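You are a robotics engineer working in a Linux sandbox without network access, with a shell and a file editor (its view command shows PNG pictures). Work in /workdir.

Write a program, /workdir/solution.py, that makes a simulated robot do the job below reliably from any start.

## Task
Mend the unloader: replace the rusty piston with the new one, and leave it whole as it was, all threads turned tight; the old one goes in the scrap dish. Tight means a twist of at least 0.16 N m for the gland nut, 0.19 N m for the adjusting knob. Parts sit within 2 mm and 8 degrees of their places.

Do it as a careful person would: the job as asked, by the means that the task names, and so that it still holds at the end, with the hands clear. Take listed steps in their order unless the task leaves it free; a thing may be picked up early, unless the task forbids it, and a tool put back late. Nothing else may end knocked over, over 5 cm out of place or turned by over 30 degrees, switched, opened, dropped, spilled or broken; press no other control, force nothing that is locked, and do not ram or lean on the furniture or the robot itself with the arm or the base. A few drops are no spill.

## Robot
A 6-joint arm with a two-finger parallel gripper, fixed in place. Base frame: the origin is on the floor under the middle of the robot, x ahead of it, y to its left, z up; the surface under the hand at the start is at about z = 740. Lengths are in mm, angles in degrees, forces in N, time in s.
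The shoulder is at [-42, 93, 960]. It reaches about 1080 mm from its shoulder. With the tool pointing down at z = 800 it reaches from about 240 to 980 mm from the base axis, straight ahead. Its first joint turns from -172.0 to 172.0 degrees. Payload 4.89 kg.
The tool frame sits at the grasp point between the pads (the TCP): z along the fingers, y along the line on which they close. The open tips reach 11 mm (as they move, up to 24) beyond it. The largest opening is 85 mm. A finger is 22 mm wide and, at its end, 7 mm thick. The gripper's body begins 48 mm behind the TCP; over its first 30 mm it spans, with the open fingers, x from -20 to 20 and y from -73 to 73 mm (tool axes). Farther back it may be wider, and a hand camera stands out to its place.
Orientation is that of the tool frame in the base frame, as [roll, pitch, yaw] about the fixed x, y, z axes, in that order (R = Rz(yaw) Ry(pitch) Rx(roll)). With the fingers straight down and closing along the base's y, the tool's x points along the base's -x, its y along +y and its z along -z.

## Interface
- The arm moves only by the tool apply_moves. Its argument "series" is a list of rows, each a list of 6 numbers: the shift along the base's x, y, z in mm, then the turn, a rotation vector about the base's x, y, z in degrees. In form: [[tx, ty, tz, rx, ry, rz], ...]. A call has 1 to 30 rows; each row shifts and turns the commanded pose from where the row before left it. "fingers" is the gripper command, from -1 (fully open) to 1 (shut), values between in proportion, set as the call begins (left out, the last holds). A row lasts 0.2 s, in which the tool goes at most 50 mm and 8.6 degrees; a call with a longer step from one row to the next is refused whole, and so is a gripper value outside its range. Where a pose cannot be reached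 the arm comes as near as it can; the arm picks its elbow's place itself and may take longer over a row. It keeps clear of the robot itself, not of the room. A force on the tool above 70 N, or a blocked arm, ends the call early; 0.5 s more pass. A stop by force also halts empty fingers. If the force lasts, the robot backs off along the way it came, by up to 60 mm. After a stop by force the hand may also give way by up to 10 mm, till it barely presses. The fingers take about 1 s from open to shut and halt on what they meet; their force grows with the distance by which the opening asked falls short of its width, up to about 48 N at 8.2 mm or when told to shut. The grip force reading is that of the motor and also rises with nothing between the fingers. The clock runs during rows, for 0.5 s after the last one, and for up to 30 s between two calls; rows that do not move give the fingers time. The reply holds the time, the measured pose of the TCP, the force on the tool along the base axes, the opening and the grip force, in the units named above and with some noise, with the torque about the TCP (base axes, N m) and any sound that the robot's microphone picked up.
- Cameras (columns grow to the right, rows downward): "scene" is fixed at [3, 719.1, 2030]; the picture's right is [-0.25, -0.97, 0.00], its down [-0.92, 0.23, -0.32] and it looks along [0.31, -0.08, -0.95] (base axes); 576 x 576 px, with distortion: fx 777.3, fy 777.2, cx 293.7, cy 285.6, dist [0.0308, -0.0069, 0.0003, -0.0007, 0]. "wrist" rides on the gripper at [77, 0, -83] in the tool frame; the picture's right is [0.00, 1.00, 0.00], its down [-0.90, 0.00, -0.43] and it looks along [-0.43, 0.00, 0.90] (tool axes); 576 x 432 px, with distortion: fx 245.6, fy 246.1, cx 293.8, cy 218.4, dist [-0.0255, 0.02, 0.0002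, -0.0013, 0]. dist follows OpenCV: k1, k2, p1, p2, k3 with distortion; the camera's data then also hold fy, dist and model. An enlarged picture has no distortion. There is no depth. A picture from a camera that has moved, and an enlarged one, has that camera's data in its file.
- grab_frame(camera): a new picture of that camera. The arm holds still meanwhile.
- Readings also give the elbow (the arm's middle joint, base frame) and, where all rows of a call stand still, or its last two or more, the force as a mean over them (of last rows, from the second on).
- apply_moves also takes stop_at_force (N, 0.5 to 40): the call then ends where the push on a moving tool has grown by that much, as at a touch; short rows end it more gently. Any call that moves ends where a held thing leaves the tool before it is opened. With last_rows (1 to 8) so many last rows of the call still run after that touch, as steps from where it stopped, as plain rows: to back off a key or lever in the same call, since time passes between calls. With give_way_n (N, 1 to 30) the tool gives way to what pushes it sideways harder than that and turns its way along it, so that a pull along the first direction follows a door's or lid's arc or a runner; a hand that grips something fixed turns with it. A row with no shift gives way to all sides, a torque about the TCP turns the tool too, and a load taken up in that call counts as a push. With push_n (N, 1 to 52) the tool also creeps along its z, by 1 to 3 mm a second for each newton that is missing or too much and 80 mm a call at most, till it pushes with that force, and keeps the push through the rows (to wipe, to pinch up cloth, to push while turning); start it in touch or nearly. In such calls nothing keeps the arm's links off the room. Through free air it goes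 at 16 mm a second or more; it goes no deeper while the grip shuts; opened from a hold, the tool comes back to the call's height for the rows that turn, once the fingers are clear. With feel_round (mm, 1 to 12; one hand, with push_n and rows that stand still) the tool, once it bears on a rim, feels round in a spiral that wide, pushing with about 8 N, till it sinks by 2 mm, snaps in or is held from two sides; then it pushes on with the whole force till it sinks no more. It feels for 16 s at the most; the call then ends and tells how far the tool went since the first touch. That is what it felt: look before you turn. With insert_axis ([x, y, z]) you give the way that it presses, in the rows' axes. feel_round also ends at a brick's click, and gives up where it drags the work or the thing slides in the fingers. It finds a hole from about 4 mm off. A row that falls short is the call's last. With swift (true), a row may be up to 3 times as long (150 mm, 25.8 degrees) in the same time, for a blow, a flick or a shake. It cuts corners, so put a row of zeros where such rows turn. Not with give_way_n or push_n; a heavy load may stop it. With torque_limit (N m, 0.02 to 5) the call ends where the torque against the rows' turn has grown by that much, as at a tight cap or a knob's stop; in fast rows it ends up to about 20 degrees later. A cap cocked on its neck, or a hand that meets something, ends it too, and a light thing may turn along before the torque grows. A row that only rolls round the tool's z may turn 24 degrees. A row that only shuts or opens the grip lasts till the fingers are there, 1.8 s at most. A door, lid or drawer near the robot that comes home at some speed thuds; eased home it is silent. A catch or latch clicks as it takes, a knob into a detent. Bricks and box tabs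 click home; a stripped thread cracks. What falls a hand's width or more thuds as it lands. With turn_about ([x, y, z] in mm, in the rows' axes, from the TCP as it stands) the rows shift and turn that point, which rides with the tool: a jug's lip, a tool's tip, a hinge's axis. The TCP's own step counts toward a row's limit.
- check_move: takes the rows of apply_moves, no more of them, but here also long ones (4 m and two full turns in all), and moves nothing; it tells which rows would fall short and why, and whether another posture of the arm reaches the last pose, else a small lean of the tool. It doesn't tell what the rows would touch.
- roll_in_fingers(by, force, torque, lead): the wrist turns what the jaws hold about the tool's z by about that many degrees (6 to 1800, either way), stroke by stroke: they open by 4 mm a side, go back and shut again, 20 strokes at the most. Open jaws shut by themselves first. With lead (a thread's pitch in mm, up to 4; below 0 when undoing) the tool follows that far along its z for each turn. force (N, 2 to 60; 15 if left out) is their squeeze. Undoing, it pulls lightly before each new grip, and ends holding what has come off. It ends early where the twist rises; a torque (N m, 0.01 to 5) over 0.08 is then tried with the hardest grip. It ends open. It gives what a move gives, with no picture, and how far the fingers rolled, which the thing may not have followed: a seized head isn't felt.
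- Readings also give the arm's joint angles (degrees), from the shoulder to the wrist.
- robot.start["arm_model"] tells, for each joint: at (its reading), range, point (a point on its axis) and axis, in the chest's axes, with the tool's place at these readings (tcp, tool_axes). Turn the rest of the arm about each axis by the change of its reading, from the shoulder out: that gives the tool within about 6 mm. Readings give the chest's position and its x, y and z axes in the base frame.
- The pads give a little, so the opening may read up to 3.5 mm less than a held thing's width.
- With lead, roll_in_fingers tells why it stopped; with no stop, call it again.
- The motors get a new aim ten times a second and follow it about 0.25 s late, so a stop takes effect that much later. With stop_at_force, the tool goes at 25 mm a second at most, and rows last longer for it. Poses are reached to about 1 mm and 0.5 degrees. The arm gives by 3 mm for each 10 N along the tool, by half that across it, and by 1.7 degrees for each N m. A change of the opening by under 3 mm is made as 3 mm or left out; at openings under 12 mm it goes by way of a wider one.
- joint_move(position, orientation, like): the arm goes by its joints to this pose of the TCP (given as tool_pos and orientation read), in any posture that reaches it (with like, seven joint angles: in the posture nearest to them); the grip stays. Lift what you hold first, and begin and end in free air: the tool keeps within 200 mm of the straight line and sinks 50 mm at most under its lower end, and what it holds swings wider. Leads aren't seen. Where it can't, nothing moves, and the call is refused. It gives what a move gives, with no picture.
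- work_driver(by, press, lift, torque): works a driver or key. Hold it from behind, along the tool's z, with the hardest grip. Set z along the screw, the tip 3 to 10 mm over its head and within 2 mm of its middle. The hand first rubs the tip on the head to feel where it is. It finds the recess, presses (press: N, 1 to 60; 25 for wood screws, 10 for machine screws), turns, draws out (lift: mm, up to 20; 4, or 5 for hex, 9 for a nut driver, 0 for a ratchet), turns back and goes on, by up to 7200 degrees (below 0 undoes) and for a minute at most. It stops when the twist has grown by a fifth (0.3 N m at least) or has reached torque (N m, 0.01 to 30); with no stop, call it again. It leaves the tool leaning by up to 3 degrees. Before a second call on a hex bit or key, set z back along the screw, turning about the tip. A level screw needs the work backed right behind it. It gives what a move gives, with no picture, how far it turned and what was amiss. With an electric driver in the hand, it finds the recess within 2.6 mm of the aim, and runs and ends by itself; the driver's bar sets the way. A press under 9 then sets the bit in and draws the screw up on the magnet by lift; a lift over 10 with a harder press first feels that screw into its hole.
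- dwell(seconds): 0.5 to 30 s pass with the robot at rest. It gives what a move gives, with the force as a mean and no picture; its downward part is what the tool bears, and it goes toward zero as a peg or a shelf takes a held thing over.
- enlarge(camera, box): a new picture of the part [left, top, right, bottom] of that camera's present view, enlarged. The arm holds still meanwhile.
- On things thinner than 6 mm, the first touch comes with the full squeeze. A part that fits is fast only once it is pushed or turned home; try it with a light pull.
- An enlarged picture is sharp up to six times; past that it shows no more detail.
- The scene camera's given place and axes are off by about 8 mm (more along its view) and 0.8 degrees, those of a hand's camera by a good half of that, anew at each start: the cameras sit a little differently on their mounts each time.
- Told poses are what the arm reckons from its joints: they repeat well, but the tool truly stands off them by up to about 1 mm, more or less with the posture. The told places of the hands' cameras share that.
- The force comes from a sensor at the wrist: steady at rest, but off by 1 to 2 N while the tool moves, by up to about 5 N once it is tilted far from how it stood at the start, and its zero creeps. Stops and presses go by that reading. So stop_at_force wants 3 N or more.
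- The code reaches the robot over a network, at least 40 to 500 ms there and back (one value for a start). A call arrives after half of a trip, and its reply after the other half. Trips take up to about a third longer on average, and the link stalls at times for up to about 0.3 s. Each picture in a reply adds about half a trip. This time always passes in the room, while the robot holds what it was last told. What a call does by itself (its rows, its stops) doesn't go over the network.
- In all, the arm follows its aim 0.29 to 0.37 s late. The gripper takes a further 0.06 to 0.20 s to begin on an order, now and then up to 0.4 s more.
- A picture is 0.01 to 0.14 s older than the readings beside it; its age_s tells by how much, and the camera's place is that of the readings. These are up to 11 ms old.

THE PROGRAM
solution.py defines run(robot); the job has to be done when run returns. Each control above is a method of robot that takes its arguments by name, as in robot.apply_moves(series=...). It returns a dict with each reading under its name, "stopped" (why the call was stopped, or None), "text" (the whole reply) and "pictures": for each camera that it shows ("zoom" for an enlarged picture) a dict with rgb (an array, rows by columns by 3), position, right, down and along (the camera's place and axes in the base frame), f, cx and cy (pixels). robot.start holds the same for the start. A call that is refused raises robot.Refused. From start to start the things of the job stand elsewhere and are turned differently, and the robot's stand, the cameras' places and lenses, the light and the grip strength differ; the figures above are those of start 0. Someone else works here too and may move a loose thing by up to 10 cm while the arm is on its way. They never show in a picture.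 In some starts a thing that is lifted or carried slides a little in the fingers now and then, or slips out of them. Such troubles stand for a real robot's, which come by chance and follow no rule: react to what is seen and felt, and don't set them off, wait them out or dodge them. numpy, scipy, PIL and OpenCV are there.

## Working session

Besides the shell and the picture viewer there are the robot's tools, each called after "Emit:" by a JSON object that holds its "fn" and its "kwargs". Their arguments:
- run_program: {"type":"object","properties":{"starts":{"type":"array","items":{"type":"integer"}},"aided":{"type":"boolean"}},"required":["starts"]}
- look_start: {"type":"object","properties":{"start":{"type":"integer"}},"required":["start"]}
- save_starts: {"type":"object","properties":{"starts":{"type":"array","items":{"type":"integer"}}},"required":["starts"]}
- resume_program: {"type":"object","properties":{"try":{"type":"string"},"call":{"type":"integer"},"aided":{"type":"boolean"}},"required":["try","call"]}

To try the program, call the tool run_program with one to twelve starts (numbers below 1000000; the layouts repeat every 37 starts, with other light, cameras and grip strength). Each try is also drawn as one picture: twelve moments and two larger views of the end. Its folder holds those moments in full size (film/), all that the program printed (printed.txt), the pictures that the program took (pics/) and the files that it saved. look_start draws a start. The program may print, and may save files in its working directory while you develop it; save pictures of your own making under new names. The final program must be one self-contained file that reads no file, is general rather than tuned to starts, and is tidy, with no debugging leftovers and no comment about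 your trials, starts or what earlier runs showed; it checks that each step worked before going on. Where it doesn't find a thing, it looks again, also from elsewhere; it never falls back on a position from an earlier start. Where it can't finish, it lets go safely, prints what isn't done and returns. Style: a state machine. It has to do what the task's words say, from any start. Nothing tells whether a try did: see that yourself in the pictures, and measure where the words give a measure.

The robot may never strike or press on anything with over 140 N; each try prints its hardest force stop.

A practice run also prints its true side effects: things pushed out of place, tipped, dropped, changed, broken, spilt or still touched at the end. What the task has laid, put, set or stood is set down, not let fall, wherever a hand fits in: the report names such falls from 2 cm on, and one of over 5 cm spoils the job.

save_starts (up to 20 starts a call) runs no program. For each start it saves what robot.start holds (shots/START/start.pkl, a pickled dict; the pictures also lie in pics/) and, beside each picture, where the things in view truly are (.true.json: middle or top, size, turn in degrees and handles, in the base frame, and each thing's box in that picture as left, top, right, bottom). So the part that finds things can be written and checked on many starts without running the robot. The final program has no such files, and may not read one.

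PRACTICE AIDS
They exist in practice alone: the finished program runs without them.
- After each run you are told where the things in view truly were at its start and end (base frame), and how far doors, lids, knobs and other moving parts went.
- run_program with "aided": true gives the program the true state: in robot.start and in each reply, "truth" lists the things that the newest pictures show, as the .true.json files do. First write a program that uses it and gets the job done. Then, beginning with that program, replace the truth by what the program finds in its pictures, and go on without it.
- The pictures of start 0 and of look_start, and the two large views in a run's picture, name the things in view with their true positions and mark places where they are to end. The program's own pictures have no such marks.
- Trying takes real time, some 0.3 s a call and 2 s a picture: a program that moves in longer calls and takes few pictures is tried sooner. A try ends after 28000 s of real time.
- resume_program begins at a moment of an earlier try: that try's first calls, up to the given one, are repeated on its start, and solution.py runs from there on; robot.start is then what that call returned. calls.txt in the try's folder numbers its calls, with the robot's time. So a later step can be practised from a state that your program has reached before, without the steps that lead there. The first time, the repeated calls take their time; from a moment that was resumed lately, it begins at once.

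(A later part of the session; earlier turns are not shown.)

```bash
cd /workdir; cat > dev/collect.py <<'EOF'
import numpy as np, math, json
from scipy.spatial.transform import Rotation as Rot
np.set_printoptions(precision=1, suppress=True)
def pose(yaw,tilt=0): return Rot.from_euler('xyz',[180,0,yaw],degrees=True)*Rot.from_euler('y',tilt,degrees=True)
def uv(a): return np.array([math.cos(math.radians(a)),math.sin(math.radians(a))])
def wrap(a): return (a+180)%360-180
BASE=np.array([60.,0])
def home(p): return math.degrees(math.atan2(p[1]-BASE[1],p[0]-BASE[0]))+180
class Lost(Exception): pass
class H:
    def __init__(s,robot):
        s.robot=robot; s.r=robot.start; s.c=np.array(s.r['tool_pos']); s.yaw=s.r['orientation'][2]%360; s.tilt=0; s.log=[]; s.n=0; s.truth=s.r['truth']
    @property
    def p(s): return np.array(s.r['tool_pos'])
    def call(s,name,**k):
        r=getattr(s.robot,name)(**k); s.n+=1
        if 'tool_pos' in r: s.r=r
        if name=='apply_moves':
            ex=[l for l in r['text'].split('\n') if not l.startswith(('time','tool_pos','orientation','contact_force','torque:','gripper_','joint','elbow','chest','mean force'))]
            print(f"  {s.n} {r['time']} p={r['tool_pos']} o={r['orientation']} F={r.get('mean force',r['contact_force'])} T={r['torque']} w={r['gripper_width']} g={r['gripper_force']}",' | '.join(ex)[:200].replace('the force on the tool changed by as much as was asked; the commanded pose now lies on the row\'s line, as far along as the tool got','FORCE'))
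        return r
    def go(s,p=None,yaw=None,tilt=None,step=30,hold=1,rstep=8,**k):
        p=s.c.copy() if p is None else np.array(p,float); yaw=s.yaw if yaw is None else yaw; tilt=s.tilt if tilt is None else tilt
        d=p-s.c; n=max(1,math.ceil(np.linalg.norm(d)/step),math.ceil(math.hypot(yaw-s.yaw,tilt-s.tilt)/rstep))
        P=np.linspace([*s.c,s.yaw,s.tilt],[*p,yaw,tilt],n+1); P=np.vstack([P]+[P[-1:]]*hold)
        while len(P)>1:
            Q=P[:31]; P=P[30:]
            rows=[[*map(float,b[:3]-a[:3]),*map(float,(pose(*b[3:])*pose(*a[3:]).inv()).as_rotvec(degrees=True))] for a,b in zip(Q,Q[1:])]
            r=s.call('apply_moves',series=rows,**k)
            if r['stopped']:
                if 'measured one' in r['stopped'] or np.linalg.norm(d)<1e-6:
                    s.c=s.p; s.yaw=yaw+wrap(r['orientation'][2]-yaw) if abs(yaw-s.yaw)<1 else (Q[0,3]+Q[-1,3])/2+wrap(r['orientation'][2]-(Q[0,3]+Q[-1,3])/2)
                else:
                    u=d/np.linalg.norm(d); s.c=Q[0,:3]+u*((s.p-Q[0,:3])@u)
                return r
            s.c=Q[-1,:3].copy(); s.yaw,s.tilt=Q[-1,3:]
        return r
    def up(s,d,**k): return s.go(s.c+[0,0,d],**k)
    def toz(s,z,**k): return s.go([*s.c[:2],z],**k)
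    def grip(s,w): return s.go(fingers=float(np.clip(1-2*w/85,-1,1)))
    def touch(s,z,f=4): return s.toz(z,step=max(1.2,abs(s.c[2]-z)/30+.01),hold=0,stop_at_force=f)
    def note(s,tag,r):
        s.truth=r['truth']; s.log.append(dict(tag=tag,n=s.n,c=s.c.tolist(),yaw=s.yaw,tilt=s.tilt,p=r['tool_pos'],o=r['orientation'],w=r['gripper_width'],truth=r['truth'],pos=[float(x) for x in list(r['pictures'].values())[0]['position']],time=r['time']))
        s.pics.append((s.log[-1],r['pictures']))
        print('PIC',tag,s.n,[(t['name'],t['centre'],t['tilt']) for t in r['truth'] if t['name'] in NAMES])
    pics=[]
    def pic(s,tag,c='wrist'): s.note(tag,s.call('grab_frame',camera=c))
    def zoom(s,tag,pt,half=30):
        R=pose(s.yaw,s.tilt).as_matrix(); q=R.T@(np.array(pt)-s.p)-[77,0,-83]
        z=q@[-.43,0,.903]; u=294+246*q[1]/z; v=218+246*(q@[-.903,0,-.43])/z; h=max(36,246*half/z)
        s.note(tag,s.call('enlarge',camera='wrist',box=[int(max(0,u-h*4/3)),int(max(0,v-h)),int(min(576,u+h*4/3)),int(min(432,v+h))]))
    def find(s,name,near):
        c=[t for t in s.truth if t['name']==name]
        return min(c,key=lambda t:np.linalg.norm(np.array(t['centre'][:2])-near[:2])) if c else None
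NAMES=('adjusting knob','spring washer','valve spring','gland nut','rusty piston','new piston','scrap dish')
PARTS=[('adjusting knob',810,86,51,64),('spring washer',875,9,26,25.5),('valve spring',845,30,22,30),('spring washer',836,9,26,25.5),('gland nut',817,19,31,31)]
def run(robot):
    h=H(robot)
    try: job(h)
    except Lost as e:
        print('LOST',e); h.pic('lost'); h.pic('lost','scene'); h.toz(max(h.c[2],930)); h.pic('lost2'); h.pic('lost2','scene')
    finally:
        import pickle; pickle.dump(h.pics,open('pics.pkl','wb'))
def held(h,w):
    if h.r['gripper_width']<w-7 or h.r['gripper_force']<15 : raise Lost(str(h.r['gripper_width']))
def job(h):
    k=h.find('adjusting knob',np.zeros(2)); V=np.array(k['centre'][:2],float); vy=k['yaw']
    Y=home(V); ex,ey=uv(vy),uv(vy+90); inn=uv(Y)
    h.toz(1100); h.go([*(V+inn*200),1100],Y); h.toz(1040); h.pic('survey0')
    h.go([*(V+ex*150-ey*80),1000],Y); h.pic('survey1')
    h.go([*V,950],Y); h.pic('survey2')
    for dy,z,off in ((0,950,0),(-130,950,0),(130,950,0),(130,915,0),(0,915,0),(-130,915,0),(0,930,60),(0,930,-60)):
        h.go([*(V+uv(Y+90)*off+inn*abs(off)/2),z],Y+dy,rstep=8 if abs(z-h.c[2])>0 or off else 20); h.zoom('cal',[*V,896],22)
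    h.go([*V,930],Y); h.grip(0); h.touch(912,3); print('TOP',h.p[2]-23.8); h.up(6); h.grip(68)
    N=V+ex*135+ey*40
    h.go([*V,930]); h.go([*N,930]); h.pic('new0'); h.toz(875); h.zoom('new0',[*N,790],50); h.toz(930)
    h.pic('dish0'); d=[t for t in h.truth if t['name']=='scrap'][0]
    D=np.array(d['top'][:2]); spots=[]
    for i,part in enumerate(PARTS):
        best=None
        for a in range(-100,280,10):
            for b in range(-205,10,10):
                q=V+ex*a+ey*b; e=q-D
                dd=np.hypot(max(abs(e@uv(d['yaw']))-70,0),max(abs(e@uv(d['yaw']+90))-45,0))
                c=min([dd-50,np.linalg.norm(q-V)-125,np.linalg.norm(q-N)-100,865-np.linalg.norm(q-BASE)]+[np.linalg.norm(q-o)-(100 if j==0 else 58) for j,o in enumerate(spots)])
                sc=min(c,3)*10-np.linalg.norm(q-V)*.1
                if best is None or sc>best[0]: best=(sc,q)
        spots.append(best[1])
    print('SPOTS',spots)
    for (name,foot,ht,w,gz),S in zip(PARTS,spots):
        print('== off',name)
        h.grip(w+16); h.go([*V,930],Y); h.zoom('stack',[*V,860],45)
        if name in('adjusting knob','gland nut'):
            y0=Y-150
            if name=='gland nut': y0=vy+60*math.ceil((Y-160-vy)/60)
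            h.go(yaw=y0,rstep=22); h.toz(foot+gz)
            st=300 if y0+300<Y+160 else 240
            for i in range(9):
                h.grip(w-14); h.go(h.c+[0,0,st/240],y0+st,rstep=20)
                if (i+1)*st>=1080:
                    h.up(3,step=1,hold=3)
                    if h.r['mean force'][2]>-3: break
                    h.up(-3)
                h.grip(w+14); h.go(yaw=y0,rstep=22)
            h.up(8,step=3); h.go(yaw=Y,rstep=22)
        else:
            h.toz(foot+gz); h.grip(w-9)
        held(h,w); h.zoom('hand0 '+name,h.c-[0,0,gz-ht/2],max(25,ht*.6))
        h.toz(895+gz,step=8); held(h,w)
        h.go([*S,895+gz],home(S)); held(h,w); h.toz(740+gz+15); held(h,w)
        h.zoom('hand1 '+name,h.c-[0,0,gz-ht/2],max(25,ht*.6))
        h.touch(740+gz-8,3); h.grip(w+16); h.toz(740+ht+45); h.zoom('parked '+name,[*S,740+ht/2],max(25,ht*.6)); h.toz(930)
    print('== old')
    h.grip(30); h.go([*V,930],Y); h.zoom('stem',[*V,860],45); h.pic('dish1')
    g=np.array([*V,872])-pose(Y,-45).as_matrix()[:,2]*13
    h.go(g+[0,0,45],Y,-45); h.go(g); h.grip(0); h.pic('hand0 old'); h.up(45,step=5); held(h,12)
    d=[t for t in h.truth if t['name']=='scrap'][0]; D=np.array(d['top'][:2])
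    cands=[]
    for a in (0,180):
        y=home(D)+wrap(d['yaw']+a-home(D)); q=D-uv(y)*150
        cands.append((min(np.linalg.norm(q-V),np.linalg.norm(q-N),np.linalg.norm(q-spots[0]),150)-abs(y-home(D))*.1-max(0,np.linalg.norm(q-BASE)-860),y))
    y=max(cands)[1]
    h.go([*D,940],home(D),0); h.pic('dish2')
    d=[t for t in h.truth if t['name']=='scrap'][0]; D=np.array(d['top'][:2])
    g=np.array([*(D-uv(y)*27),800])-pose(y,32).as_matrix()[:,2]*13
    h.go([*g[:2],920],y,0); h.go(tilt=32); h.pic('hand1 old')
    print(h.call('check_move',series=[[0,0,-100,0,0,0],[500,0,0,0,0,0]]).keys(), h.robot.check_move(series=[[0,0,-100,0,0,0],[900,0,0,0,0,0]])['text'])
    h.go(g,stop_at_force=10); held(h,12); h.touch(765,3); h.grip(25); h.toz(920); h.pic('scrapped'); h.go(tilt=0)
    print('== new')
    h.go([*N,930],home(N)); h.pic('new1'); N=np.array(h.find('new piston',N)['centre'][:2]); h.go([*N,875]); h.zoom('new1',[*N,790],50)
    h.toz(830); h.grip(0); h.zoom('hand0 new',[*N,790],50); h.up(25,step=5); held(h,12); h.zoom('hand1 new',h.c-[0,0,40],50); h.toz(925); h.go([*V,925],Y); held(h,12); h.zoom('hand2 new',h.c-[0,0,50],50)
    def fit(zrim,zseat,gap):
        for i,(r,a) in enumerate([(0,0)]+[(gap,a) for a in range(0,360,60)]+[(2*gap,a) for a in range(0,360,30)]):
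            h.go([*(V+uv(a)*r),zrim+4]); h.touch(zseat-8,4)
            if h.p[2]<zrim-4: print('FIT',i,h.p[2]-zseat); return
            h.toz(zrim+4)
        raise Lost('fit')
    fit(822+87,795+87,1.8); h.grip(30); h.toz(930); h.zoom('stem new',[*V,860],45)
    for (name,foot,ht,w,gz),S in list(zip(PARTS,spots))[::-1]:
        print('== on',name)
        h.grip(w+16); h.go([*S,930],home(S)); h.pic('fetch '+name)
        t=h.find(name,S); S=np.array(t['centre'][:2])
        if t['tilt']>5: raise Lost('tilted')
        h.go([*S,930]); h.toz(740+ht+45); h.zoom('fetch '+name,[*S,740+ht/2],max(25,ht*.6)); S=np.array(h.find(name,S)['centre'][:2])
        h.go([*S,740+gz]); h.grip(w-12); held(h,w-1); h.up(15,step=8); h.zoom('hand2 '+name,h.c-[0,0,gz-ht/2],max(25,ht*.6))
        h.toz(897+gz); held(h,w-1); h.go([*V,897+gz],Y); held(h,w-1); h.zoom('hand3 '+name,h.c-[0,0,gz-ht/2],max(25,ht*.6))
        if name=='adjusting knob':
            h.toz(828+gz,step=5,stop_at_force=6); fit(822+gz,816+gz,1.1)
        else: fit(890+gz,foot+gz+(4.5 if name=='gland nut' else 0),1.8)
        if name in('adjusting knob','gland nut'):
            h.up(-1); y0=Y+120; st=120
            for i in range(10):
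                r=h.go(h.c-[0,0,st/240],h.yaw-st,rstep=10,hold=0,torque_limit=0.1)
                if r['stopped']: break
                h.grip(w+12); h.go(yaw=y0,rstep=22); h.grip(w-14); st=240
            for i in range(20):
                r=h.go(yaw=h.yaw-2,hold=2)
                if r['torque'][2]>(0.3 if ht>50 else 0.25): break
        h.grip(w+16); h.toz(930); h.go(yaw=Y,rstep=20); h.zoom('fitted '+name,[*V,860],45)
    h.pic('end')
EOF
cp dev/collect.py solution.py
```

```text
(no output)
```

Emit:
{"fn": "run_program", "kwargs": {"starts": [1,2,3,4,5,7,9,10,13,15,17,18], "aided": true}}

```text
start 1: the program crashed; ended at 7 s after 4 calls; force stops 0; side effects: none; picture: runs/012_start1/film.png
truly, at the start (base frame, mm): new piston middle [495.0, 545.0, 790.0], turned -90.0 degrees; adjusting knob middle [455.0, 680.0, 853.0], turned -90.0 degrees; scrap top [412.0, 498.0, 744.0], turned 101.0 degrees; swivel castor middle [389.0, 336.0, 790.0], turned -90.0 degrees; quick coupler middle [389.0, 247.0, 775.0], turned -90.0 degrees; quick coupler middle [389.0, 201.0, 775.0], turned -90.0 degrees; height spacer middle [389.0, 293.0, 764.0], turned -90.0 degrees; jet strainer middle [341.0, 247.0, 756.0], turned -90.0 degrees; yellow nozzle middle [341.0, 293.0, 757.0], turned -90.0 degrees; jet strainer middle [341.0, 201.0, 756.0], turned -90.0 degrees; spray bar middle [522.0, 145.0, 777.0], turned -90.0 degrees; green nozzle middle [341.0, 339.0, 757.0], turned -90.0 degrees; broom leaflet middle [704.0, 145.0, 873.0], turned -90.0 degrees; scrap dish middle [412.0, 498.0, 752.0], turned 101.0 degrees
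truly, at the end (base frame, mm): new piston middle [495.0, 545.0, 790.0], turned -90.0 degrees; adjusting knob middle [455.0, 680.0, 853.0], turned -90.0 degrees; scrap top [412.0, 498.0, 744.0], turned 101.0 degrees; scrap dish middle [412.0, 498.0, 752.0], turned 101.0 degrees; swivel castor middle [389.0, 336.0, 790.0], turned -90.0 degrees; green nozzle middle [341.0, 339.0, 757.0], turned -90.0 degrees; height spacer middle [389.0, 293.0, 764.0], turned -90.0 degrees; valve leaflet middle [673.0, 600.0, 873.0], turned -82.0 degrees; quick coupler middle [389.0, 201.0, 775.0], turned -90.0 degrees; jet strainer middle [341.0, 201.0, 756.0], turned -90.0 degrees
  1 1.2 p=[423.2, 242.2, 1100.3] o=[180.0, 0.0, 180.0] F=[0.3, -0.1, -0.4] T=[0.0, 0.05, 0.01] w=85.1 g=0.0 
  2 4.5 p=[354.8, 507.2, 1100.0] o=[179.7, 0.0, -120.3] F=[-0.1, 0.0, -0.3] T=[0.01, -0.03, 0.0] w=85.1 g=0.0 
  3 6.0 p=[355.1, 507.5, 1039.9] o=[179.7, 0.0, -120.4] F=[-0.2, 0.1, 0.1] T=[0.0, -0.04, 0.0] w=85.1 g=0.0 
Traceback (most recent call last):
  File "solution.py", line 59, in run
    try: job(h)
         ~~~^^^
  File "solution.py", line 69, in job
    h.toz(1100); h.go([*(V+inn*200),1100],Y); h.toz(1040); h.pic('survey0')
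                                                           ~~~~~^^^^^^^^^^^
  File "solution.py", line 47, in pic
    def pic(s,tag,c='wrist'): s.note(tag,s.call('grab_frame',camera=c))
                              ~~~~~~^^^^^^^^^^^^^^^^^^^^^^^^^^^^^^^^^^^
  File "solution.py", line 43, in note
    s.truth=r['truth']; s.log.append(dict(tag=tag,n=s.n,c=s.c.tolist(),yaw=s.yaw,tilt=s.tilt,p=r['tool_pos'],o=r['orientation'],w=r['gripper_width'],truth=r['truth'],pos=[float(x) for x in list(r['pictures'].values())[0]['position']],time=r['time']))
                                                                                               ~^^^^^^^^^^^^
KeyError: 'tool_pos'

start 2: the program crashed; ended at 5 s after 4 calls; force stops 0; side effects: none; picture: runs/012_start2/film.png
truly, at the start (base frame, mm): new piston middle [495.0, 595.0, 790.0], turned -90.0 degrees; adjusting knob middle [455.0, 730.0, 853.0], turned -90.0 degrees; scrap top [474.0, 496.0, 744.0], turned -149.0 degrees; swivel castor middle [389.0, 386.0, 790.0], turned -90.0 degrees; height spacer middle [389.0, 343.0, 764.0], turned -90.0 degrees; quick coupler middle [389.0, 297.0, 775.0], turned -90.0 degrees; green nozzle middle [341.0, 389.0, 757.0], turned -90.0 degrees; yellow nozzle middle [341.0, 343.0, 757.0], turned -90.0 degrees; quick coupler middle [389.0, 251.0, 775.0], turned -90.0 degrees; jet strainer middle [341.0, 297.0, 756.0], turned -90.0 degrees; scrap dish middle [474.0, 496.0, 752.0], turned -149.0 degrees; jet strainer middle [341.0, 251.0, 756.0], turned -90.0 degrees; spray bar middle [522.0, 195.0, 777.0], turned -90.0 degrees
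truly, at the end (base frame, mm): new piston middle [495.0, 595.0, 790.0], turned -90.0 degrees; adjusting knob middle [455.0, 730.0, 853.0], turned -90.0 degrees; scrap top [474.0, 496.0, 744.0], turned -149.0 degrees; swivel castor middle [389.0, 386.0, 790.0], turned -90.0 degrees; scrap dish middle [474.0, 496.0, 752.0], turned -149.0 degrees; green nozzle middle [341.0, 389.0, 757.0], turned -90.0 degrees; height spacer middle [389.0, 343.0, 764.0], turned -90.0 degrees; yellow nozzle middle [341.0, 343.0, 757.0], turned -90.0 degrees; quick coupler middle [389.0, 297.0, 775.0], turned -90.0 degrees; jet strainer middle [341.0, 297.0, 756.0], turned -90.0 degrees; quick coupler middle [389.0, 251.0, 775.0], turned -90.0 degrees; jet strainer middle [341.0, 251.0, 756.0], turned -90.0 degrees
  1 1.1 p=[390.9, 412.7, 1100.4] o=[180.0, 0.0, 180.0] F=[0.1, 0.1, -0.6] T=[0.01, 0.01, -0.01] w=85.0 g=0.0 
  2 3.7 p=[359.4, 554.1, 1100.0] o=[-180.0, -0.1, -118.4] F=[0.1, -0.6, 0.0] T=[0.1, 0.0, 0.0] w=85.0 g=0.0 
  3 5.1 p=[359.8, 554.3, 1040.4] o=[-179.9, -0.1, -118.4] F=[0.1, 0.0, 0.6] T=[0.02, 0.02, 0.0] w=85.0 g=0.1 
Traceback (most recent call last):
  File "solution.py", line 59, in run
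    try: job(h)
         ~~~^^^
  File "solution.py", line 69, in job
    h.toz(1100); h.go([*(V+inn*200),1100],Y); h.toz(1040); h.pic('survey0')
                                                           ~~~~~^^^^^^^^^^^
  File "solution.py", line 47, in pic
    def pic(s,tag,c='wrist'): s.note(tag,s.call('grab_frame',camera=c))
                              ~~~~~~^^^^^^^^^^^^^^^^^^^^^^^^^^^^^^^^^^^
  File "solution.py", line 43, in note
    s.truth=r['truth']; s.log.append(dict(tag=tag,n=s.n,c=s.c.tolist(),yaw=s.yaw,tilt=s.tilt,p=r['tool_pos'],o=r['orientation'],w=r['gripper_width'],truth=r['truth'],pos=[float(x) for x in list(r['pictures'].values())[0]['position']],time=r['time']))
                                                                                               ~^^^^^^^^^^^^
KeyError: 'tool_pos'

start 3: the program crashed; ended at 5 s after 4 calls; force stops 0; side effects: none; picture: runs/012_start3/film.png
truly, at the start (base frame, mm): new piston middle [545.0, -545.0, 790.0], turned 180.0 degrees; adjusting knob middle [680.0, -505.0, 853.0], turned 180.0 degrees; scrap top [480.0, -403.0, 744.0], turned 175.0 degrees; swivel castor middle [336.0, -439.0, 790.0], turned -180.0 degrees; green nozzle middle [339.0, -391.0, 757.0], turned -180.0 degrees; yellow nozzle middle [293.0, -391.0, 757.0], turned -180.0 degrees; jet strainer middle [247.0, -391.0, 756.0], turned 180.0 degrees; quick coupler middle [247.0, -439.0, 775.0], turned -180.0 degrees; height spacer middle [293.0, -439.0, 764.0], turned -180.0 degrees; scrap dish middle [480.0, -403.0, 752.0], turned 175.0 degrees; jet strainer middle [201.0, -391.0, 756.0], turned 180.0 degrees; quick coupler middle [201.0, -439.0, 775.0], turned 180.0 degrees
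truly, at the end (base frame, mm): new piston middle [545.0, -545.0, 790.0], turned 180.0 degrees; adjusting knob middle [680.0, -505.0, 853.0], turned 180.0 degrees; scrap top [480.0, -403.0, 744.0], turned 175.0 degrees; scrap dish middle [480.0, -403.0, 752.0], turned 175.0 degrees; swivel castor middle [336.0, -439.0, 790.0], turned -180.0 degrees; green nozzle middle [339.0, -391.0, 757.0], turned -180.0 degrees; yellow nozzle middle [293.0, -391.0, 757.0], turned -180.0 degrees; height spacer middle [293.0, -439.0, 764.0], turned -180.0 degrees; quick coupler middle [247.0, -439.0, 775.0], turned -180.0 degrees; valve leaflet middle [604.0, -708.0, 873.0], turned 169.0 degrees; jet strainer middle [201.0, -391.0, 756.0], turned 180.0 degrees
  1 1.1 p=[362.4, -245.8, 1099.5] o=[179.8, -0.1, 180.0] F=[0.3, 0.4, 0.5] T=[-0.04, 0.03, 0.0] w=85.1 g=0.0 
  2 3.5 p=[525.3, -379.1, 1099.2] o=[179.8, -0.1, 140.7] F=[0.0, 0.7, 1.0] T=[-0.09, -0.02, 0.01] w=85.1 g=0.1 
  3 4.8 p=[524.7, -378.8, 1040.1] o=[179.8, 0.0, 140.8] F=[0.1, -0.1, 0.8] T=[0.03, 0.0, 0.0] w=85.1 g=0.1 
Traceback (most recent call last):
  File "solution.py", line 59, in run
    try: job(h)
         ~~~^^^
  File "solution.py", line 69, in job
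    h.toz(1100); h.go([*(V+inn*200),1100],Y); h.toz(1040); h.pic('survey0')
                                                           ~~~~~^^^^^^^^^^^
  File "solution.py", line 47, in pic
    def pic(s,tag,c='wrist'): s.note(tag,s.call('grab_frame',camera=c))
                              ~~~~~~^^^^^^^^^^^^^^^^^^^^^^^^^^^^^^^^^^^
  File "solution.py", line 43, in note
    s.truth=r['truth']; s.log.append(dict(tag=tag,n=s.n,c=s.c.tolist(),yaw=s.yaw,tilt=s.tilt,p=r['tool_pos'],o=r['orientation'],w=r['gripper_width'],truth=r['truth'],pos=[float(x) for x in list(r['pictures'].values())[0]['position']],time=r['time']))
                                                                                               ~^^^^^^^^^^^^
KeyError: 'tool_pos'

start 4: the program crashed; ended at 7 s after 4 calls; force stops 0; side effects: none; picture: runs/012_start4/film.png
truly, at the start (base frame, mm): new piston middle [595.0, -595.0, 790.0], turned 180.0 degrees; adjusting knob middle [730.0, -555.0, 853.0], turned 180.0 degrees; scrap top [560.0, -472.0, 744.0], turned -2.0 degrees
truly, at the end (base frame, mm): new piston middle [595.0, -595.0, 790.0], turned 180.0 degrees; adjusting knob middle [730.0, -555.0, 853.0], turned 180.0 degrees; scrap top [560.0, -472.0, 744.0], turned -2.0 degrees; scrap dish middle [560.0, -472.0, 752.0], turned -2.0 degrees; swivel castor middle [386.0, -489.0, 790.0], turned -180.0 degrees; green nozzle middle [389.0, -441.0, 757.0], turned -180.0 degrees; yellow nozzle middle [343.0, -441.0, 757.0], turned -180.0 degrees; height spacer middle [343.0, -489.0, 764.0], turned -180.0 degrees; quick coupler middle [297.0, -489.0, 775.0], turned -180.0 degrees; quick coupler middle [251.0, -489.0, 775.0], turned 180.0 degrees
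  1 1.5 p=[622.2, 46.5, 1099.8] o=[-180.0, 0.0, -180.0] F=[-0.2, -0.4, 0.3] T=[0.05, -0.04, -0.04] w=85.0 g=0.0 
  2 5.7 p=[575.9, -427.2, 1100.6] o=[-180.0, 0.1, 140.5] F=[-0.2, 0.0, 0.0] T=[-0.02, -0.02, 0.01] w=85.0 g=0.0 
  3 7.0 p=[576.0, -427.2, 1040.4] o=[-180.0, 0.1, 140.5] F=[0.0, 0.2, 0.2] T=[-0.04, 0.03, 0.0] w=85.0 g=0.1 
Traceback (most recent call last):
  File "solution.py", line 59, in run
    try: job(h)
         ~~~^^^
  File "solution.py", line 69, in job
    h.toz(1100); h.go([*(V+inn*200),1100],Y); h.toz(1040); h.pic('survey0')
                                                           ~~~~~^^^^^^^^^^^
  File "solution.py", line 47, in pic
    def pic(s,tag,c='wrist'): s.note(tag,s.call('grab_frame',camera=c))
                              ~~~~~~^^^^^^^^^^^^^^^^^^^^^^^^^^^^^^^^^^^
  File "solution.py", line 43, in note
    s.truth=r['truth']; s.log.append(dict(tag=tag,n=s.n,c=s.c.tolist(),yaw=s.yaw,tilt=s.tilt,p=r['tool_pos'],o=r['orientation'],w=r['gripper_width'],truth=r['truth'],pos=[float(x) for x in list(r['pictures'].values())[0]['position']],time=r['time']))
                                                                                               ~^^^^^^^^^^^^
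KeyError: 'tool_pos'

start 5: the program crashed; ended at 7 s after 4 calls; force stops 0; side effects: none; picture: runs/012_start5/film.png
truly, at the start (base frame, mm): new piston middle [495.0, -595.0, 790.0], turned 180.0 degrees; adjusting knob middle [630.0, -555.0, 853.0], turned 180.0 degrees; scrap top [442.0, -467.0, 744.0], turned -142.0 degrees; swivel castor middle [286.0, -489.0, 790.0], turned 180.0 degrees; yellow nozzle middle [243.0, -441.0, 757.0], turned 180.0 degrees; green nozzle middle [289.0, -441.0, 757.0], turned 180.0 degrees; quick coupler middle [197.0, -489.0, 775.0], turned 180.0 degrees; jet strainer middle [197.0, -441.0, 756.0], turned 180.0 degrees; height spacer middle [243.0, -489.0, 764.0], turned 180.0 degrees; quick coupler middle [151.0, -489.0, 775.0], turned 180.0 degrees; jet strainer middle [151.0, -441.0, 756.0], turned 180.0 degrees; scrap dish middle [442.0, -467.0, 752.0], turned -142.0 degrees; spray bar middle [95.0, -622.0, 777.0], turned 180.0 degrees
truly, at the end (base frame, mm): new piston middle [495.0, -595.0, 790.0], turned 180.0 degrees; adjusting knob middle [630.0, -555.0, 853.0], turned 180.0 degrees; scrap top [442.0, -467.0, 744.0], turned -142.0 degrees; scrap dish middle [442.0, -467.0, 752.0], turned -142.0 degrees; swivel castor middle [286.0, -489.0, 790.0], turned 180.0 degrees; green nozzle middle [289.0, -441.0, 757.0], turned 180.0 degrees; yellow nozzle middle [243.0, -441.0, 757.0], turned 180.0 degrees; height spacer middle [243.0, -489.0, 764.0], turned 180.0 degrees; quick coupler middle [197.0, -489.0, 775.0], turned 180.0 degrees; valve leaflet middle [579.0, -770.0, 873.0], turned 170.0 degrees; quick coupler middle [151.0, -489.0, 775.0], turned 180.0 degrees
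  1 1.5 p=[257.8, -378.4, 1100.6] o=[-180.0, 0.2, 179.5] F=[-0.8, -0.1, 0.3] T=[0.02, -0.14, -0.02] w=85.1 g=0.2 
  2 4.3 p=[487.1, -415.1, 1100.1] o=[-179.9, 0.2, 135.9] F=[-0.7, 0.0, 0.0] T=[-0.01, -0.11, -0.02] w=85.1 g=0.1 
  3 5.9 p=[487.4, -415.5, 1040.5] o=[-179.9, 0.3, 136.0] F=[-0.1, -0.7, 0.3] T=[0.1, -0.02, 0.0] w=85.1 g=0.1 
Traceback (most recent call last):
  File "solution.py", line 59, in run
    try: job(h)
         ~~~^^^
  File "solution.py", line 69, in job
    h.toz(1100); h.go([*(V+inn*200),1100],Y); h.toz(1040); h.pic('survey0')
                                                           ~~~~~^^^^^^^^^^^
  File "solution.py", line 47, in pic
    def pic(s,tag,c='wrist'): s.note(tag,s.call('grab_frame',camera=c))
                              ~~~~~~^^^^^^^^^^^^^^^^^^^^^^^^^^^^^^^^^^^
  File "solution.py", line 43, in note
    s.truth=r['truth']; s.log.append(dict(tag=tag,n=s.n,c=s.c.tolist(),yaw=s.yaw,tilt=s.tilt,p=r['tool_pos'],o=r['orientation'],w=r['gripper_width'],truth=r['truth'],pos=[float(x) for x in list(r['pictures'].values())[0]['position']],time=r['time']))
                                                                                               ~^^^^^^^^^^^^
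KeyError: 'tool_pos'

start 7: the program crashed; ended at 8 s after 4 calls; force stops 0; side effects: none; picture: runs/012_start7/film.png
truly, at the start (base frame, mm): new piston middle [495.0, 645.0, 790.0], turned -90.0 degrees; adjusting knob middle [455.0, 780.0, 853.0], turned -90.0 degrees; scrap top [294.0, 760.0, 744.0], turned -90.0 degrees; quick coupler middle [389.0, 301.0, 775.0], turned -90.0 degrees; quick coupler middle [389.0, 347.0, 775.0], turned -90.0 degrees; spray bar middle [522.0, 245.0, 777.0], turned -90.0 degrees; jet strainer middle [341.0, 301.0, 756.0], turned -90.0 degrees; swivel castor middle [389.0, 436.0, 790.0], turned -90.0 degrees; jet strainer middle [341.0, 347.0, 756.0], turned -90.0 degrees; height spacer middle [389.0, 393.0, 764.0], turned -90.0 degrees; yellow nozzle middle [341.0, 393.0, 757.0], turned -90.0 degrees; broom leaflet middle [704.0, 245.0, 873.0], turned -90.0 degrees; green nozzle middle [341.0, 439.0, 757.0], turned -90.0 degrees
truly, at the end (base frame, mm): new piston middle [495.0, 645.0, 790.0], turned -90.0 degrees; adjusting knob middle [455.0, 780.0, 853.0], turned -90.0 degrees; scrap top [294.0, 760.0, 744.0], turned -90.0 degrees; swivel castor middle [389.0, 436.0, 790.0], turned -90.0 degrees; green nozzle middle [341.0, 439.0, 757.0], turned -90.0 degrees; scrap dish middle [294.0, 760.0, 752.0], turned -90.0 degrees; height spacer middle [389.0, 393.0, 764.0], turned -90.0 degrees; yellow nozzle middle [341.0, 393.0, 757.0], turned -90.0 degrees; quick coupler middle [389.0, 347.0, 775.0], turned -90.0 degrees; jet strainer middle [341.0, 347.0, 756.0], turned -90.0 degrees; quick coupler middle [389.0, 301.0, 775.0], turned -90.0 degrees; valve leaflet middle [700.0, 706.0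, 873.0], turned -105.0 degrees; jet strainer middle [341.0, 301.0, 756.0], turned -90.0 degrees
  1 1.2 p=[428.5, 242.2, 1099.8] o=[180.0, 0.1, -179.9] F=[-0.4, 0.1, -0.4] T=[0.01, -0.04, 0.0] w=85.2 g=0.0 
  2 5.1 p=[364.7, 601.9, 1099.5] o=[-179.9, 0.2, -116.8] F=[0.0, -0.4, -0.1] T=[0.06, 0.0, 0.0] w=85.2 g=0.1 
  3 6.7 p=[365.3, 601.9, 1039.8] o=[-180.0, 0.1, -116.9] F=[0.4, -0.7, 0.0] T=[0.09, 0.05, 0.02] w=85.2 g=0.1 
Traceback (most recent call last):
  File "solution.py", line 59, in run
    try: job(h)
         ~~~^^^
  File "solution.py", line 69, in job
    h.toz(1100); h.go([*(V+inn*200),1100],Y); h.toz(1040); h.pic('survey0')
                                                           ~~~~~^^^^^^^^^^^
  File "solution.py", line 47, in pic
    def pic(s,tag,c='wrist'): s.note(tag,s.call('grab_frame',camera=c))
                              ~~~~~~^^^^^^^^^^^^^^^^^^^^^^^^^^^^^^^^^^^
  File "solution.py", line 43, in note
    s.truth=r['truth']; s.log.append(dict(tag=tag,n=s.n,c=s.c.tolist(),yaw=s.yaw,tilt=s.tilt,p=r['tool_pos'],o=r['orientation'],w=r['gripper_width'],truth=r['truth'],pos=[float(x) for x in list(r['pictures'].values())[0]['position']],time=r['time']))
                                                                                               ~^^^^^^^^^^^^
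KeyError: 'tool_pos'

start 9: the program crashed; ended at 7 s after 4 calls; force stops 0; side effects: none; picture: runs/012_start9/film.png
truly, at the start (base frame, mm): new piston middle [672.0, 170.0, 790.0], turned -45.0 degrees; adjusting knob middle [548.0, 237.0, 853.0], turned -45.0 degrees; scrap top [743.0, 111.0, 744.0], turned 24.0 degrees; green nozzle middle [709.0, -85.0, 757.0], turned -45.0 degrees; swivel castor middle [745.0, -53.0, 790.0], turned -45.0 degrees; yellow nozzle middle [741.0, -117.0, 757.0], turned -45.0 degrees
truly, at the end (base frame, mm): new piston middle [672.0, 170.0, 790.0], turned -45.0 degrees; adjusting knob middle [548.0, 237.0, 853.0], turned -45.0 degrees; scrap top [743.0, 111.0, 744.0], turned 24.0 degrees; grease tin middle [233.0, 438.0, 749.0], turned -45.0 degrees
  1 1.2 p=[501.5, -222.1, 1100.1] o=[-179.9, 0.0, -179.9] F=[0.1, -0.1, 0.4] T=[0.02, 0.02, 0.02] w=85.1 g=0.1 
  2 5.1 p=[368.4, 149.1, 1099.9] o=[-179.7, -0.1, -154.3] F=[0.7, -0.8, 0.0] T=[0.12, 0.09, 0.0] w=85.1 g=0.2 
  3 6.5 p=[368.6, 148.9, 1040.2] o=[-179.7, -0.1, -154.3] F=[0.3, -0.5, 0.2] T=[0.07, 0.02, 0.01] w=85.1 g=0.1 
Traceback (most recent call last):
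  File "solution.py", line 59, in run
    try: job(h)
         ~~~^^^
  File "solution.py", line 69, in job
    h.toz(1100); h.go([*(V+inn*200),1100],Y); h.toz(1040); h.pic('survey0')
                                                           ~~~~~^^^^^^^^^^^
  File "solution.py", line 47, in pic
    def pic(s,tag,c='wrist'): s.note(tag,s.call('grab_frame',camera=c))
                              ~~~~~~^^^^^^^^^^^^^^^^^^^^^^^^^^^^^^^^^^^
  File "solution.py", line 43, in note
    s.truth=r['truth']; s.log.append(dict(tag=tag,n=s.n,c=s.c.tolist(),yaw=s.yaw,tilt=s.tilt,p=r['tool_pos'],o=r['orientation'],w=r['gripper_width'],truth=r['truth'],pos=[float(x) for x in list(r['pictures'].values())[0]['position']],time=r['time']))
                                                                                               ~^^^^^^^^^^^^
KeyError: 'tool_pos'

start 10: the program crashed; ended at 8 s after 4 calls; force stops 0; side effects: none; picture: runs/012_start10/film.png
truly, at the start (base frame, mm): new piston middle [595.0, -545.0, 790.0], turned 180.0 degrees; adjusting knob middle [730.0, -505.0, 853.0], turned 180.0 degrees; scrap top [637.0, -356.0, 744.0], turned -166.0 degrees; quick coupler middle [251.0, -439.0, 775.0], turned 180.0 degrees; quick coupler middle [297.0, -439.0, 775.0], turned 180.0 degrees; spray bar middle [195.0, -572.0, 777.0], turned 180.0 degrees; jet strainer middle [251.0, -391.0, 756.0], turned 180.0 degrees; jet strainer middle [297.0, -391.0, 756.0], turned 180.0 degrees; swivel castor middle [386.0, -439.0, 790.0], turned 180.0 degrees; height spacer middle [343.0, -439.0, 764.0], turned 180.0 degrees; yellow nozzle middle [343.0, -391.0, 757.0], turned 180.0 degrees; green nozzle middle [389.0, -391.0, 757.0], turned 180.0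 degrees; broom leaflet middle [195.0, -754.0, 873.0], turned 180.0 degrees
truly, at the end (base frame, mm): new piston middle [595.0, -545.0, 790.0], turned 180.0 degrees; adjusting knob middle [730.0, -505.0, 853.0], turned 180.0 degrees; scrap top [637.0, -356.0, 744.0], turned -166.0 degrees; scrap dish middle [637.0, -356.0, 752.0], turned -166.0 degrees; swivel castor middle [386.0, -439.0, 790.0], turned 180.0 degrees; green nozzle middle [389.0, -391.0, 757.0], turned 180.0 degrees; yellow nozzle middle [343.0, -391.0, 757.0], turned 180.0 degrees; height spacer middle [343.0, -439.0, 764.0], turned 180.0 degrees; quick coupler middle [297.0, -439.0, 775.0], turned 180.0 degrees; jet strainer middle [297.0, -391.0, 756.0], turned 180.0 degrees; valve leaflet middle [648.0, -727.0, 873.0], turned 179.0 degrees; quick coupler middle [251.0, -439.0, 775.0], turned 180.0 degrees; jet strainer middle [251.0, -391.0, 756.0], turned 180.0 degrees
  1 1.7 p=[201.1, -477.8, 1100.5] o=[180.0, 0.0, -180.0] F=[0.3, 0.0, 0.8] T=[0.02, 0.03, 0.0] w=85.3 g=0.1 
  2 5.5 p=[570.3, -383.7, 1099.7] o=[-179.7, 0.0, 143.1] F=[-0.6, -0.4, 1.3] T=[0.06, -0.11, 0.01] w=85.3 g=0.1 
  3 7.1 p=[570.3, -384.1, 1040.0] o=[-179.7, 0.0, 143.1] F=[-0.2, -0.6, 0.5] T=[0.1, -0.04, 0.02] w=85.3 g=0.0 
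Traceback (most recent call last):
  File "solution.py", line 59, in run
    try: job(h)
         ~~~^^^
  File "solution.py", line 69, in job
    h.toz(1100); h.go([*(V+inn*200),1100],Y); h.toz(1040); h.pic('survey0')
                                                           ~~~~~^^^^^^^^^^^
  File "solution.py", line 47, in pic
    def pic(s,tag,c='wrist'): s.note(tag,s.call('grab_frame',camera=c))
                              ~~~~~~^^^^^^^^^^^^^^^^^^^^^^^^^^^^^^^^^^^
  File "solution.py", line 43, in note
    s.truth=r['truth']; s.log.append(dict(tag=tag,n=s.n,c=s.c.tolist(),yaw=s.yaw,tilt=s.tilt,p=r['tool_pos'],o=r['orientation'],w=r['gripper_width'],truth=r['truth'],pos=[float(x) for x in list(r['pictures'].values())[0]['position']],time=r['time']))
                                                                                               ~^^^^^^^^^^^^
KeyError: 'tool_pos'

start 13: the program crashed; ended at 7 s after 4 calls; force stops 0; side effects: none; picture: runs/012_start13/film.png
truly, at the start (base frame, mm): new piston middle [545.0, -545.0, 790.0], turned 180.0 degrees; adjusting knob middle [680.0, -505.0, 853.0], turned 180.0 degrees; scrap top [579.0, -365.0, 744.0], turned -150.0 degrees; broom leaflet middle [145.0, -754.0, 873.0], turned 180.0 degrees; spray bar middle [145.0, -572.0, 777.0], turned -180.0 degrees; quick coupler middle [201.0, -439.0, 775.0], turned 180.0 degrees; quick coupler middle [247.0, -439.0, 775.0], turned -180.0 degrees; jet strainer middle [201.0, -391.0, 756.0], turned 180.0 degrees; swivel castor middle [336.0, -439.0, 790.0], turned -180.0 degrees; height spacer middle [293.0, -439.0, 764.0], turned -180.0 degrees; jet strainer middle [247.0, -391.0, 756.0], turned 180.0 degrees; yellow nozzle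 middle [293.0, -391.0, 757.0], turned -180.0 degrees; green nozzle middle [339.0, -391.0, 757.0], turned -180.0 degrees
truly, at the end (base frame, mm): new piston middle [545.0, -545.0, 790.0], turned 180.0 degrees; adjusting knob middle [680.0, -505.0, 853.0], turned 180.0 degrees; scrap top [579.0, -365.0, 744.0], turned -150.0 degrees; scrap dish middle [579.0, -365.0, 752.0], turned -150.0 degrees; swivel castor middle [336.0, -439.0, 790.0], turned -180.0 degrees; green nozzle middle [339.0, -391.0, 757.0], turned -180.0 degrees; yellow nozzle middle [293.0, -391.0, 757.0], turned -180.0 degrees; height spacer middle [293.0, -439.0, 764.0], turned -180.0 degrees; quick coupler middle [247.0, -439.0, 775.0], turned -180.0 degrees; jet strainer middle [247.0, -391.0, 756.0], turned 180.0 degrees; quick coupler middle [201.0, -439.0, 775.0], turned 180.0 degrees; jet strainer middle [201.0, -391.0, 756.0], turned 180.0 degrees
  1 1.2 p=[117.0, -602.3, 1100.3] o=[-180.0, 0.0, 180.0] F=[-0.3, -0.4, -1.0] T=[0.05, -0.04, -0.01] w=85.2 g=0.0 
  2 5.5 p=[524.7, -378.7, 1100.0] o=[-179.9, -0.2, 140.9] F=[0.1, -0.3, 0.2] T=[0.03, 0.0, 0.0] w=85.2 g=0.1 
  3 6.9 p=[525.1, -378.7, 1040.3] o=[-179.9, -0.2, 140.9] F=[-0.5, -0.4, 0.5] T=[0.06, -0.07, 0.01] w=85.2 g=0.1 
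Traceback (most recent call last):
  File "solution.py", line 59, in run
    try: job(h)
         ~~~^^^
  File "solution.py", line 69, in job
    h.toz(1100); h.go([*(V+inn*200),1100],Y); h.toz(1040); h.pic('survey0')
                                                           ~~~~~^^^^^^^^^^^
  File "solution.py", line 47, in pic
    def pic(s,tag,c='wrist'): s.note(tag,s.call('grab_frame',camera=c))
                              ~~~~~~^^^^^^^^^^^^^^^^^^^^^^^^^^^^^^^^^^^
  File "solution.py", line 43, in note
    s.truth=r['truth']; s.log.append(dict(tag=tag,n=s.n,c=s.c.tolist(),yaw=s.yaw,tilt=s.tilt,p=r['tool_pos'],o=r['orientation'],w=r['gripper_width'],truth=r['truth'],pos=[float(x) for x in list(r['pictures'].values())[0]['position']],time=r['time']))
                                                                                               ~^^^^^^^^^^^^
KeyError: 'tool_pos'

start 15: the program crashed; ended at 5 s after 4 calls; force stops 0; side effects: none; picture: runs/012_start15/film.png
truly, at the start (base frame, mm): new piston middle [595.0, -595.0, 790.0], turned 180.0 degrees; adjusting knob middle [730.0, -555.0, 853.0], turned 180.0 degrees; scrap top [639.0, -388.0, 744.0], turned 149.0 degrees; swivel castor middle [386.0, -489.0, 790.0], turned -180.0 degrees; green nozzle middle [389.0, -441.0, 757.0], turned -180.0 degrees; yellow nozzle middle [343.0, -441.0, 757.0], turned -180.0 degrees; height spacer middle [343.0, -489.0, 764.0], turned -180.0 degrees; jet strainer middle [297.0, -441.0, 756.0], turned 180.0 degrees; quick coupler middle [297.0, -489.0, 775.0], turned -180.0 degrees; scrap dish middle [639.0, -388.0, 752.0], turned 149.0 degrees; jet strainer middle [251.0, -441.0, 756.0], turned 180.0 degrees; quick coupler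 middle [251.0, -489.0, 775.0], turned 180.0 degrees
truly, at the end (base frame, mm): new piston middle [595.0, -595.0, 790.0], turned 180.0 degrees; adjusting knob middle [730.0, -555.0, 853.0], turned 180.0 degrees; scrap top [639.0, -388.0, 744.0], turned 149.0 degrees; scrap dish middle [639.0, -388.0, 752.0], turned 149.0 degrees; swivel castor middle [386.0, -489.0, 790.0], turned -180.0 degrees; green nozzle middle [389.0, -441.0, 757.0], turned -180.0 degrees; yellow nozzle middle [343.0, -441.0, 757.0], turned -180.0 degrees; height spacer middle [343.0, -489.0, 764.0], turned -180.0 degrees; quick coupler middle [297.0, -489.0, 775.0], turned -180.0 degrees; jet strainer middle [297.0, -441.0, 756.0], turned 180.0 degrees; quick coupler middle [251.0, -489.0, 775.0], turned 180.0 degrees; jet strainer middle [251.0, -441.0, 756.0], turned 180.0 degrees; valve leaflet middle [706.0, -802.0, 873.0], turned 176.0 degrees
  1 1.1 p=[451.3, -314.2, 1100.2] o=[180.0, 0.0, -180.0] F=[0.1, 0.1, 0.6] T=[-0.02, 0.01, 0.02] w=85.0 g=0.1 
  2 3.3 p=[576.1, -426.8, 1099.8] o=[-180.0, -0.2, 140.6] F=[-0.4, 0.2, 0.7] T=[-0.02, -0.06, 0.0] w=85.0 g=0.1 
  3 4.6 p=[575.7, -427.1, 1039.7] o=[180.0, -0.2, 140.7] F=[0.1, 0.2, 0.8] T=[-0.03, 0.02, 0.0] w=85.0 g=0.1 
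Traceback (most recent call last):
  File "solution.py", line 59, in run
    try: job(h)
         ~~~^^^
  File "solution.py", line 69, in job
    h.toz(1100); h.go([*(V+inn*200),1100],Y); h.toz(1040); h.pic('survey0')
                                                           ~~~~~^^^^^^^^^^^
  File "solution.py", line 47, in pic
    def pic(s,tag,c='wrist'): s.note(tag,s.call('grab_frame',camera=c))
                              ~~~~~~^^^^^^^^^^^^^^^^^^^^^^^^^^^^^^^^^^^
  File "solution.py", line 43, in note
    s.truth=r['truth']; s.log.append(dict(tag=tag,n=s.n,c=s.c.tolist(),yaw=s.yaw,tilt=s.tilt,p=r['tool_pos'],o=r['orientation'],w=r['gripper_width'],truth=r['truth'],pos=[float(x) for x in list(r['pictures'].values())[0]['position']],time=r['time']))
                                                                                               ~^^^^^^^^^^^^
KeyError: 'tool_pos'

start 17: the program crashed; ended at 6 s after 4 calls; force stops 0; side effects: none; picture: runs/012_start17/film.png
truly, at the start (base frame, mm): new piston middle [545.0, -545.0, 790.0], turned 180.0 degrees; adjusting knob middle [680.0, -505.0, 853.0], turned 180.0 degrees; scrap top [494.0, -442.0, 744.0], turned 36.0 degrees; green nozzle middle [339.0, -391.0, 757.0], turned -180.0 degrees; yellow nozzle middle [293.0, -391.0, 757.0], turned -180.0 degrees; swivel castor middle [336.0, -439.0, 790.0], turned -180.0 degrees; scrap dish middle [494.0, -442.0, 752.0], turned 36.0 degrees; jet strainer middle [247.0, -391.0, 756.0], turned 180.0 degrees; height spacer middle [293.0, -439.0, 764.0], turned -180.0 degrees
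truly, at the end (base frame, mm): new piston middle [545.0, -545.0, 790.0], turned 180.0 degrees; adjusting knob middle [680.0, -505.0, 853.0], turned 180.0 degrees; scrap top [494.0, -442.0, 744.0], turned 36.0 degrees; scrap dish middle [494.0, -442.0, 752.0], turned 36.0 degrees; swivel castor middle [336.0, -439.0, 790.0], turned -180.0 degrees; green nozzle middle [339.0, -391.0, 757.0], turned -180.0 degrees; yellow nozzle middle [293.0, -391.0, 757.0], turned -180.0 degrees; height spacer middle [293.0, -439.0, 764.0], turned -180.0 degrees; quick coupler middle [247.0, -439.0, 775.0], turned -180.0 degrees; valve leaflet middle [708.0, -713.0, 873.0], turned -174.0 degrees
  1 1.5 p=[447.0, -107.2, 1100.0] o=[-180.0, 0.0, -180.0] F=[0.7, 0.1, 0.2] T=[-0.02, 0.09, 0.0] w=85.2 g=0.1 
  2 4.4 p=[525.5, -378.6, 1099.8] o=[179.9, 0.1, 140.8] F=[-0.5, 0.8, 0.3] T=[-0.15, -0.06, 0.02] w=85.2 g=0.0 
  3 5.7 p=[525.6, -378.6, 1040.0] o=[179.9, 0.2, 140.8] F=[0.2, -0.2, 0.5] T=[0.02, 0.03, 0.01] w=85.2 g=0.1 
Traceback (most recent call last):
  File "solution.py", line 59, in run
    try: job(h)
         ~~~^^^
  File "solution.py", line 69, in job
    h.toz(1100); h.go([*(V+inn*200),1100],Y); h.toz(1040); h.pic('survey0')
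                                                           ~~~~~^^^^^^^^^^^
  File "solution.py", line 47, in pic
    def pic(s,tag,c='wrist'): s.note(tag,s.call('grab_frame',camera=c))
                              ~~~~~~^^^^^^^^^^^^^^^^^^^^^^^^^^^^^^^^^^^
  File "solution.py", line 43, in note
    s.truth=r['truth']; s.log.append(dict(tag=tag,n=s.n,c=s.c.tolist(),yaw=s.yaw,tilt=s.tilt,p=r['tool_pos'],o=r['orientation'],w=r['gripper_width'],truth=r['truth'],pos=[float(x) for x in list(r['pictures'].values())[0]['position']],time=r['time']))
                                                                                               ~^^^^^^^^^^^^
KeyError: 'tool_pos'

start 18: the program crashed; ended at 7 s after 4 calls; force stops 0; side effects: none; picture: runs/012_start18/film.png
truly, at the start (base frame, mm): new piston middle [495.0, 545.0, 790.0], turned -90.0 degrees; adjusting knob middle [455.0, 680.0, 853.0], turned -90.0 degrees; scrap top [319.0, 550.0, 744.0], turned -107.0 degrees
truly, at the end (base frame, mm): new piston middle [495.0, 545.0, 790.0], turned -90.0 degrees; adjusting knob middle [455.0, 680.0, 853.0], turned -90.0 degrees; scrap top [319.0, 550.0, 744.0], turned -107.0 degrees; scrap dish middle [319.0, 550.0, 752.0], turned -107.0 degrees; swivel castor middle [389.0, 336.0, 790.0], turned -90.0 degrees; green nozzle middle [341.0, 339.0, 757.0], turned -90.0 degrees; height spacer middle [389.0, 293.0, 764.0], turned -90.0 degrees; yellow nozzle middle [341.0, 293.0, 757.0], turned -90.0 degrees; quick coupler middle [389.0, 247.0, 775.0], turned -90.0 degrees; jet strainer middle [341.0, 247.0, 756.0], turned -90.0 degrees; quick coupler middle [389.0, 201.0, 775.0], turned -90.0 degrees; jet strainer middle [341.0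, 201.0, 756.0], turned -90.0 degrees
  1 1.2 p=[-22.9, 539.5, 1100.0] o=[-180.0, 0.2, 180.0] F=[-0.1, -0.2, -0.6] T=[0.01, -0.02, 0.01] w=85.1 g=0.1 
  2 5.0 p=[354.7, 506.8, 1100.1] o=[180.0, 0.0, -120.2] F=[-0.1, 0.1, -0.1] T=[-0.03, -0.05, 0.0] w=85.1 g=0.1 
  3 6.6 p=[353.6, 506.5, 1039.8] o=[180.0, 0.0, -120.2] F=[0.0, -0.1, 0.1] T=[0.02, 0.0, 0.0] w=85.1 g=0.1 
Traceback (most recent call last):
  File "solution.py", line 59, in run
    try: job(h)
         ~~~^^^
  File "solution.py", line 69, in job
    h.toz(1100); h.go([*(V+inn*200),1100],Y); h.toz(1040); h.pic('survey0')
                                                           ~~~~~^^^^^^^^^^^
  File "solution.py", line 47, in pic
    def pic(s,tag,c='wrist'): s.note(tag,s.call('grab_frame',camera=c))
                              ~~~~~~^^^^^^^^^^^^^^^^^^^^^^^^^^^^^^^^^^^
  File "solution.py", line 43, in note
    s.truth=r['truth']; s.log.append(dict(tag=tag,n=s.n,c=s.c.tolist(),yaw=s.yaw,tilt=s.tilt,p=r['tool_pos'],o=r['orientation'],w=r['gripper_width'],truth=r['truth'],pos=[float(x) for x in list(r['pictures'].values())[0]['position']],time=r['time']))
                                                                                               ~^^^^^^^^^^^^
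KeyError: 'tool_pos'
```

```bash
cd /workdir; python3 - <<'EOF'
s=open('dev/collect.py').read()
s=s.replace("p=r['tool_pos'],o=r['orientation'],w=r['gripper_width'],truth","p=s.r['tool_pos'],o=s.r['orientation'],w=s.r['gripper_width'],truth").replace("time=r['time']))","time=s.r['time']))")
s=s.replace("np.set_printoptions","import builtins\n_f=open('log.txt','w')\ndef print(*a): builtins.print(*a,file=_f,flush=True)\nnp.set_printoptions")
s=s.replace("        print('LOST',e);","        builtins.print('LOST',e); print('LOST',e);")
open('dev/collect.py','w').write(s)
EOF
cp dev/collect.py solution.py
```

```text
(no output)
```

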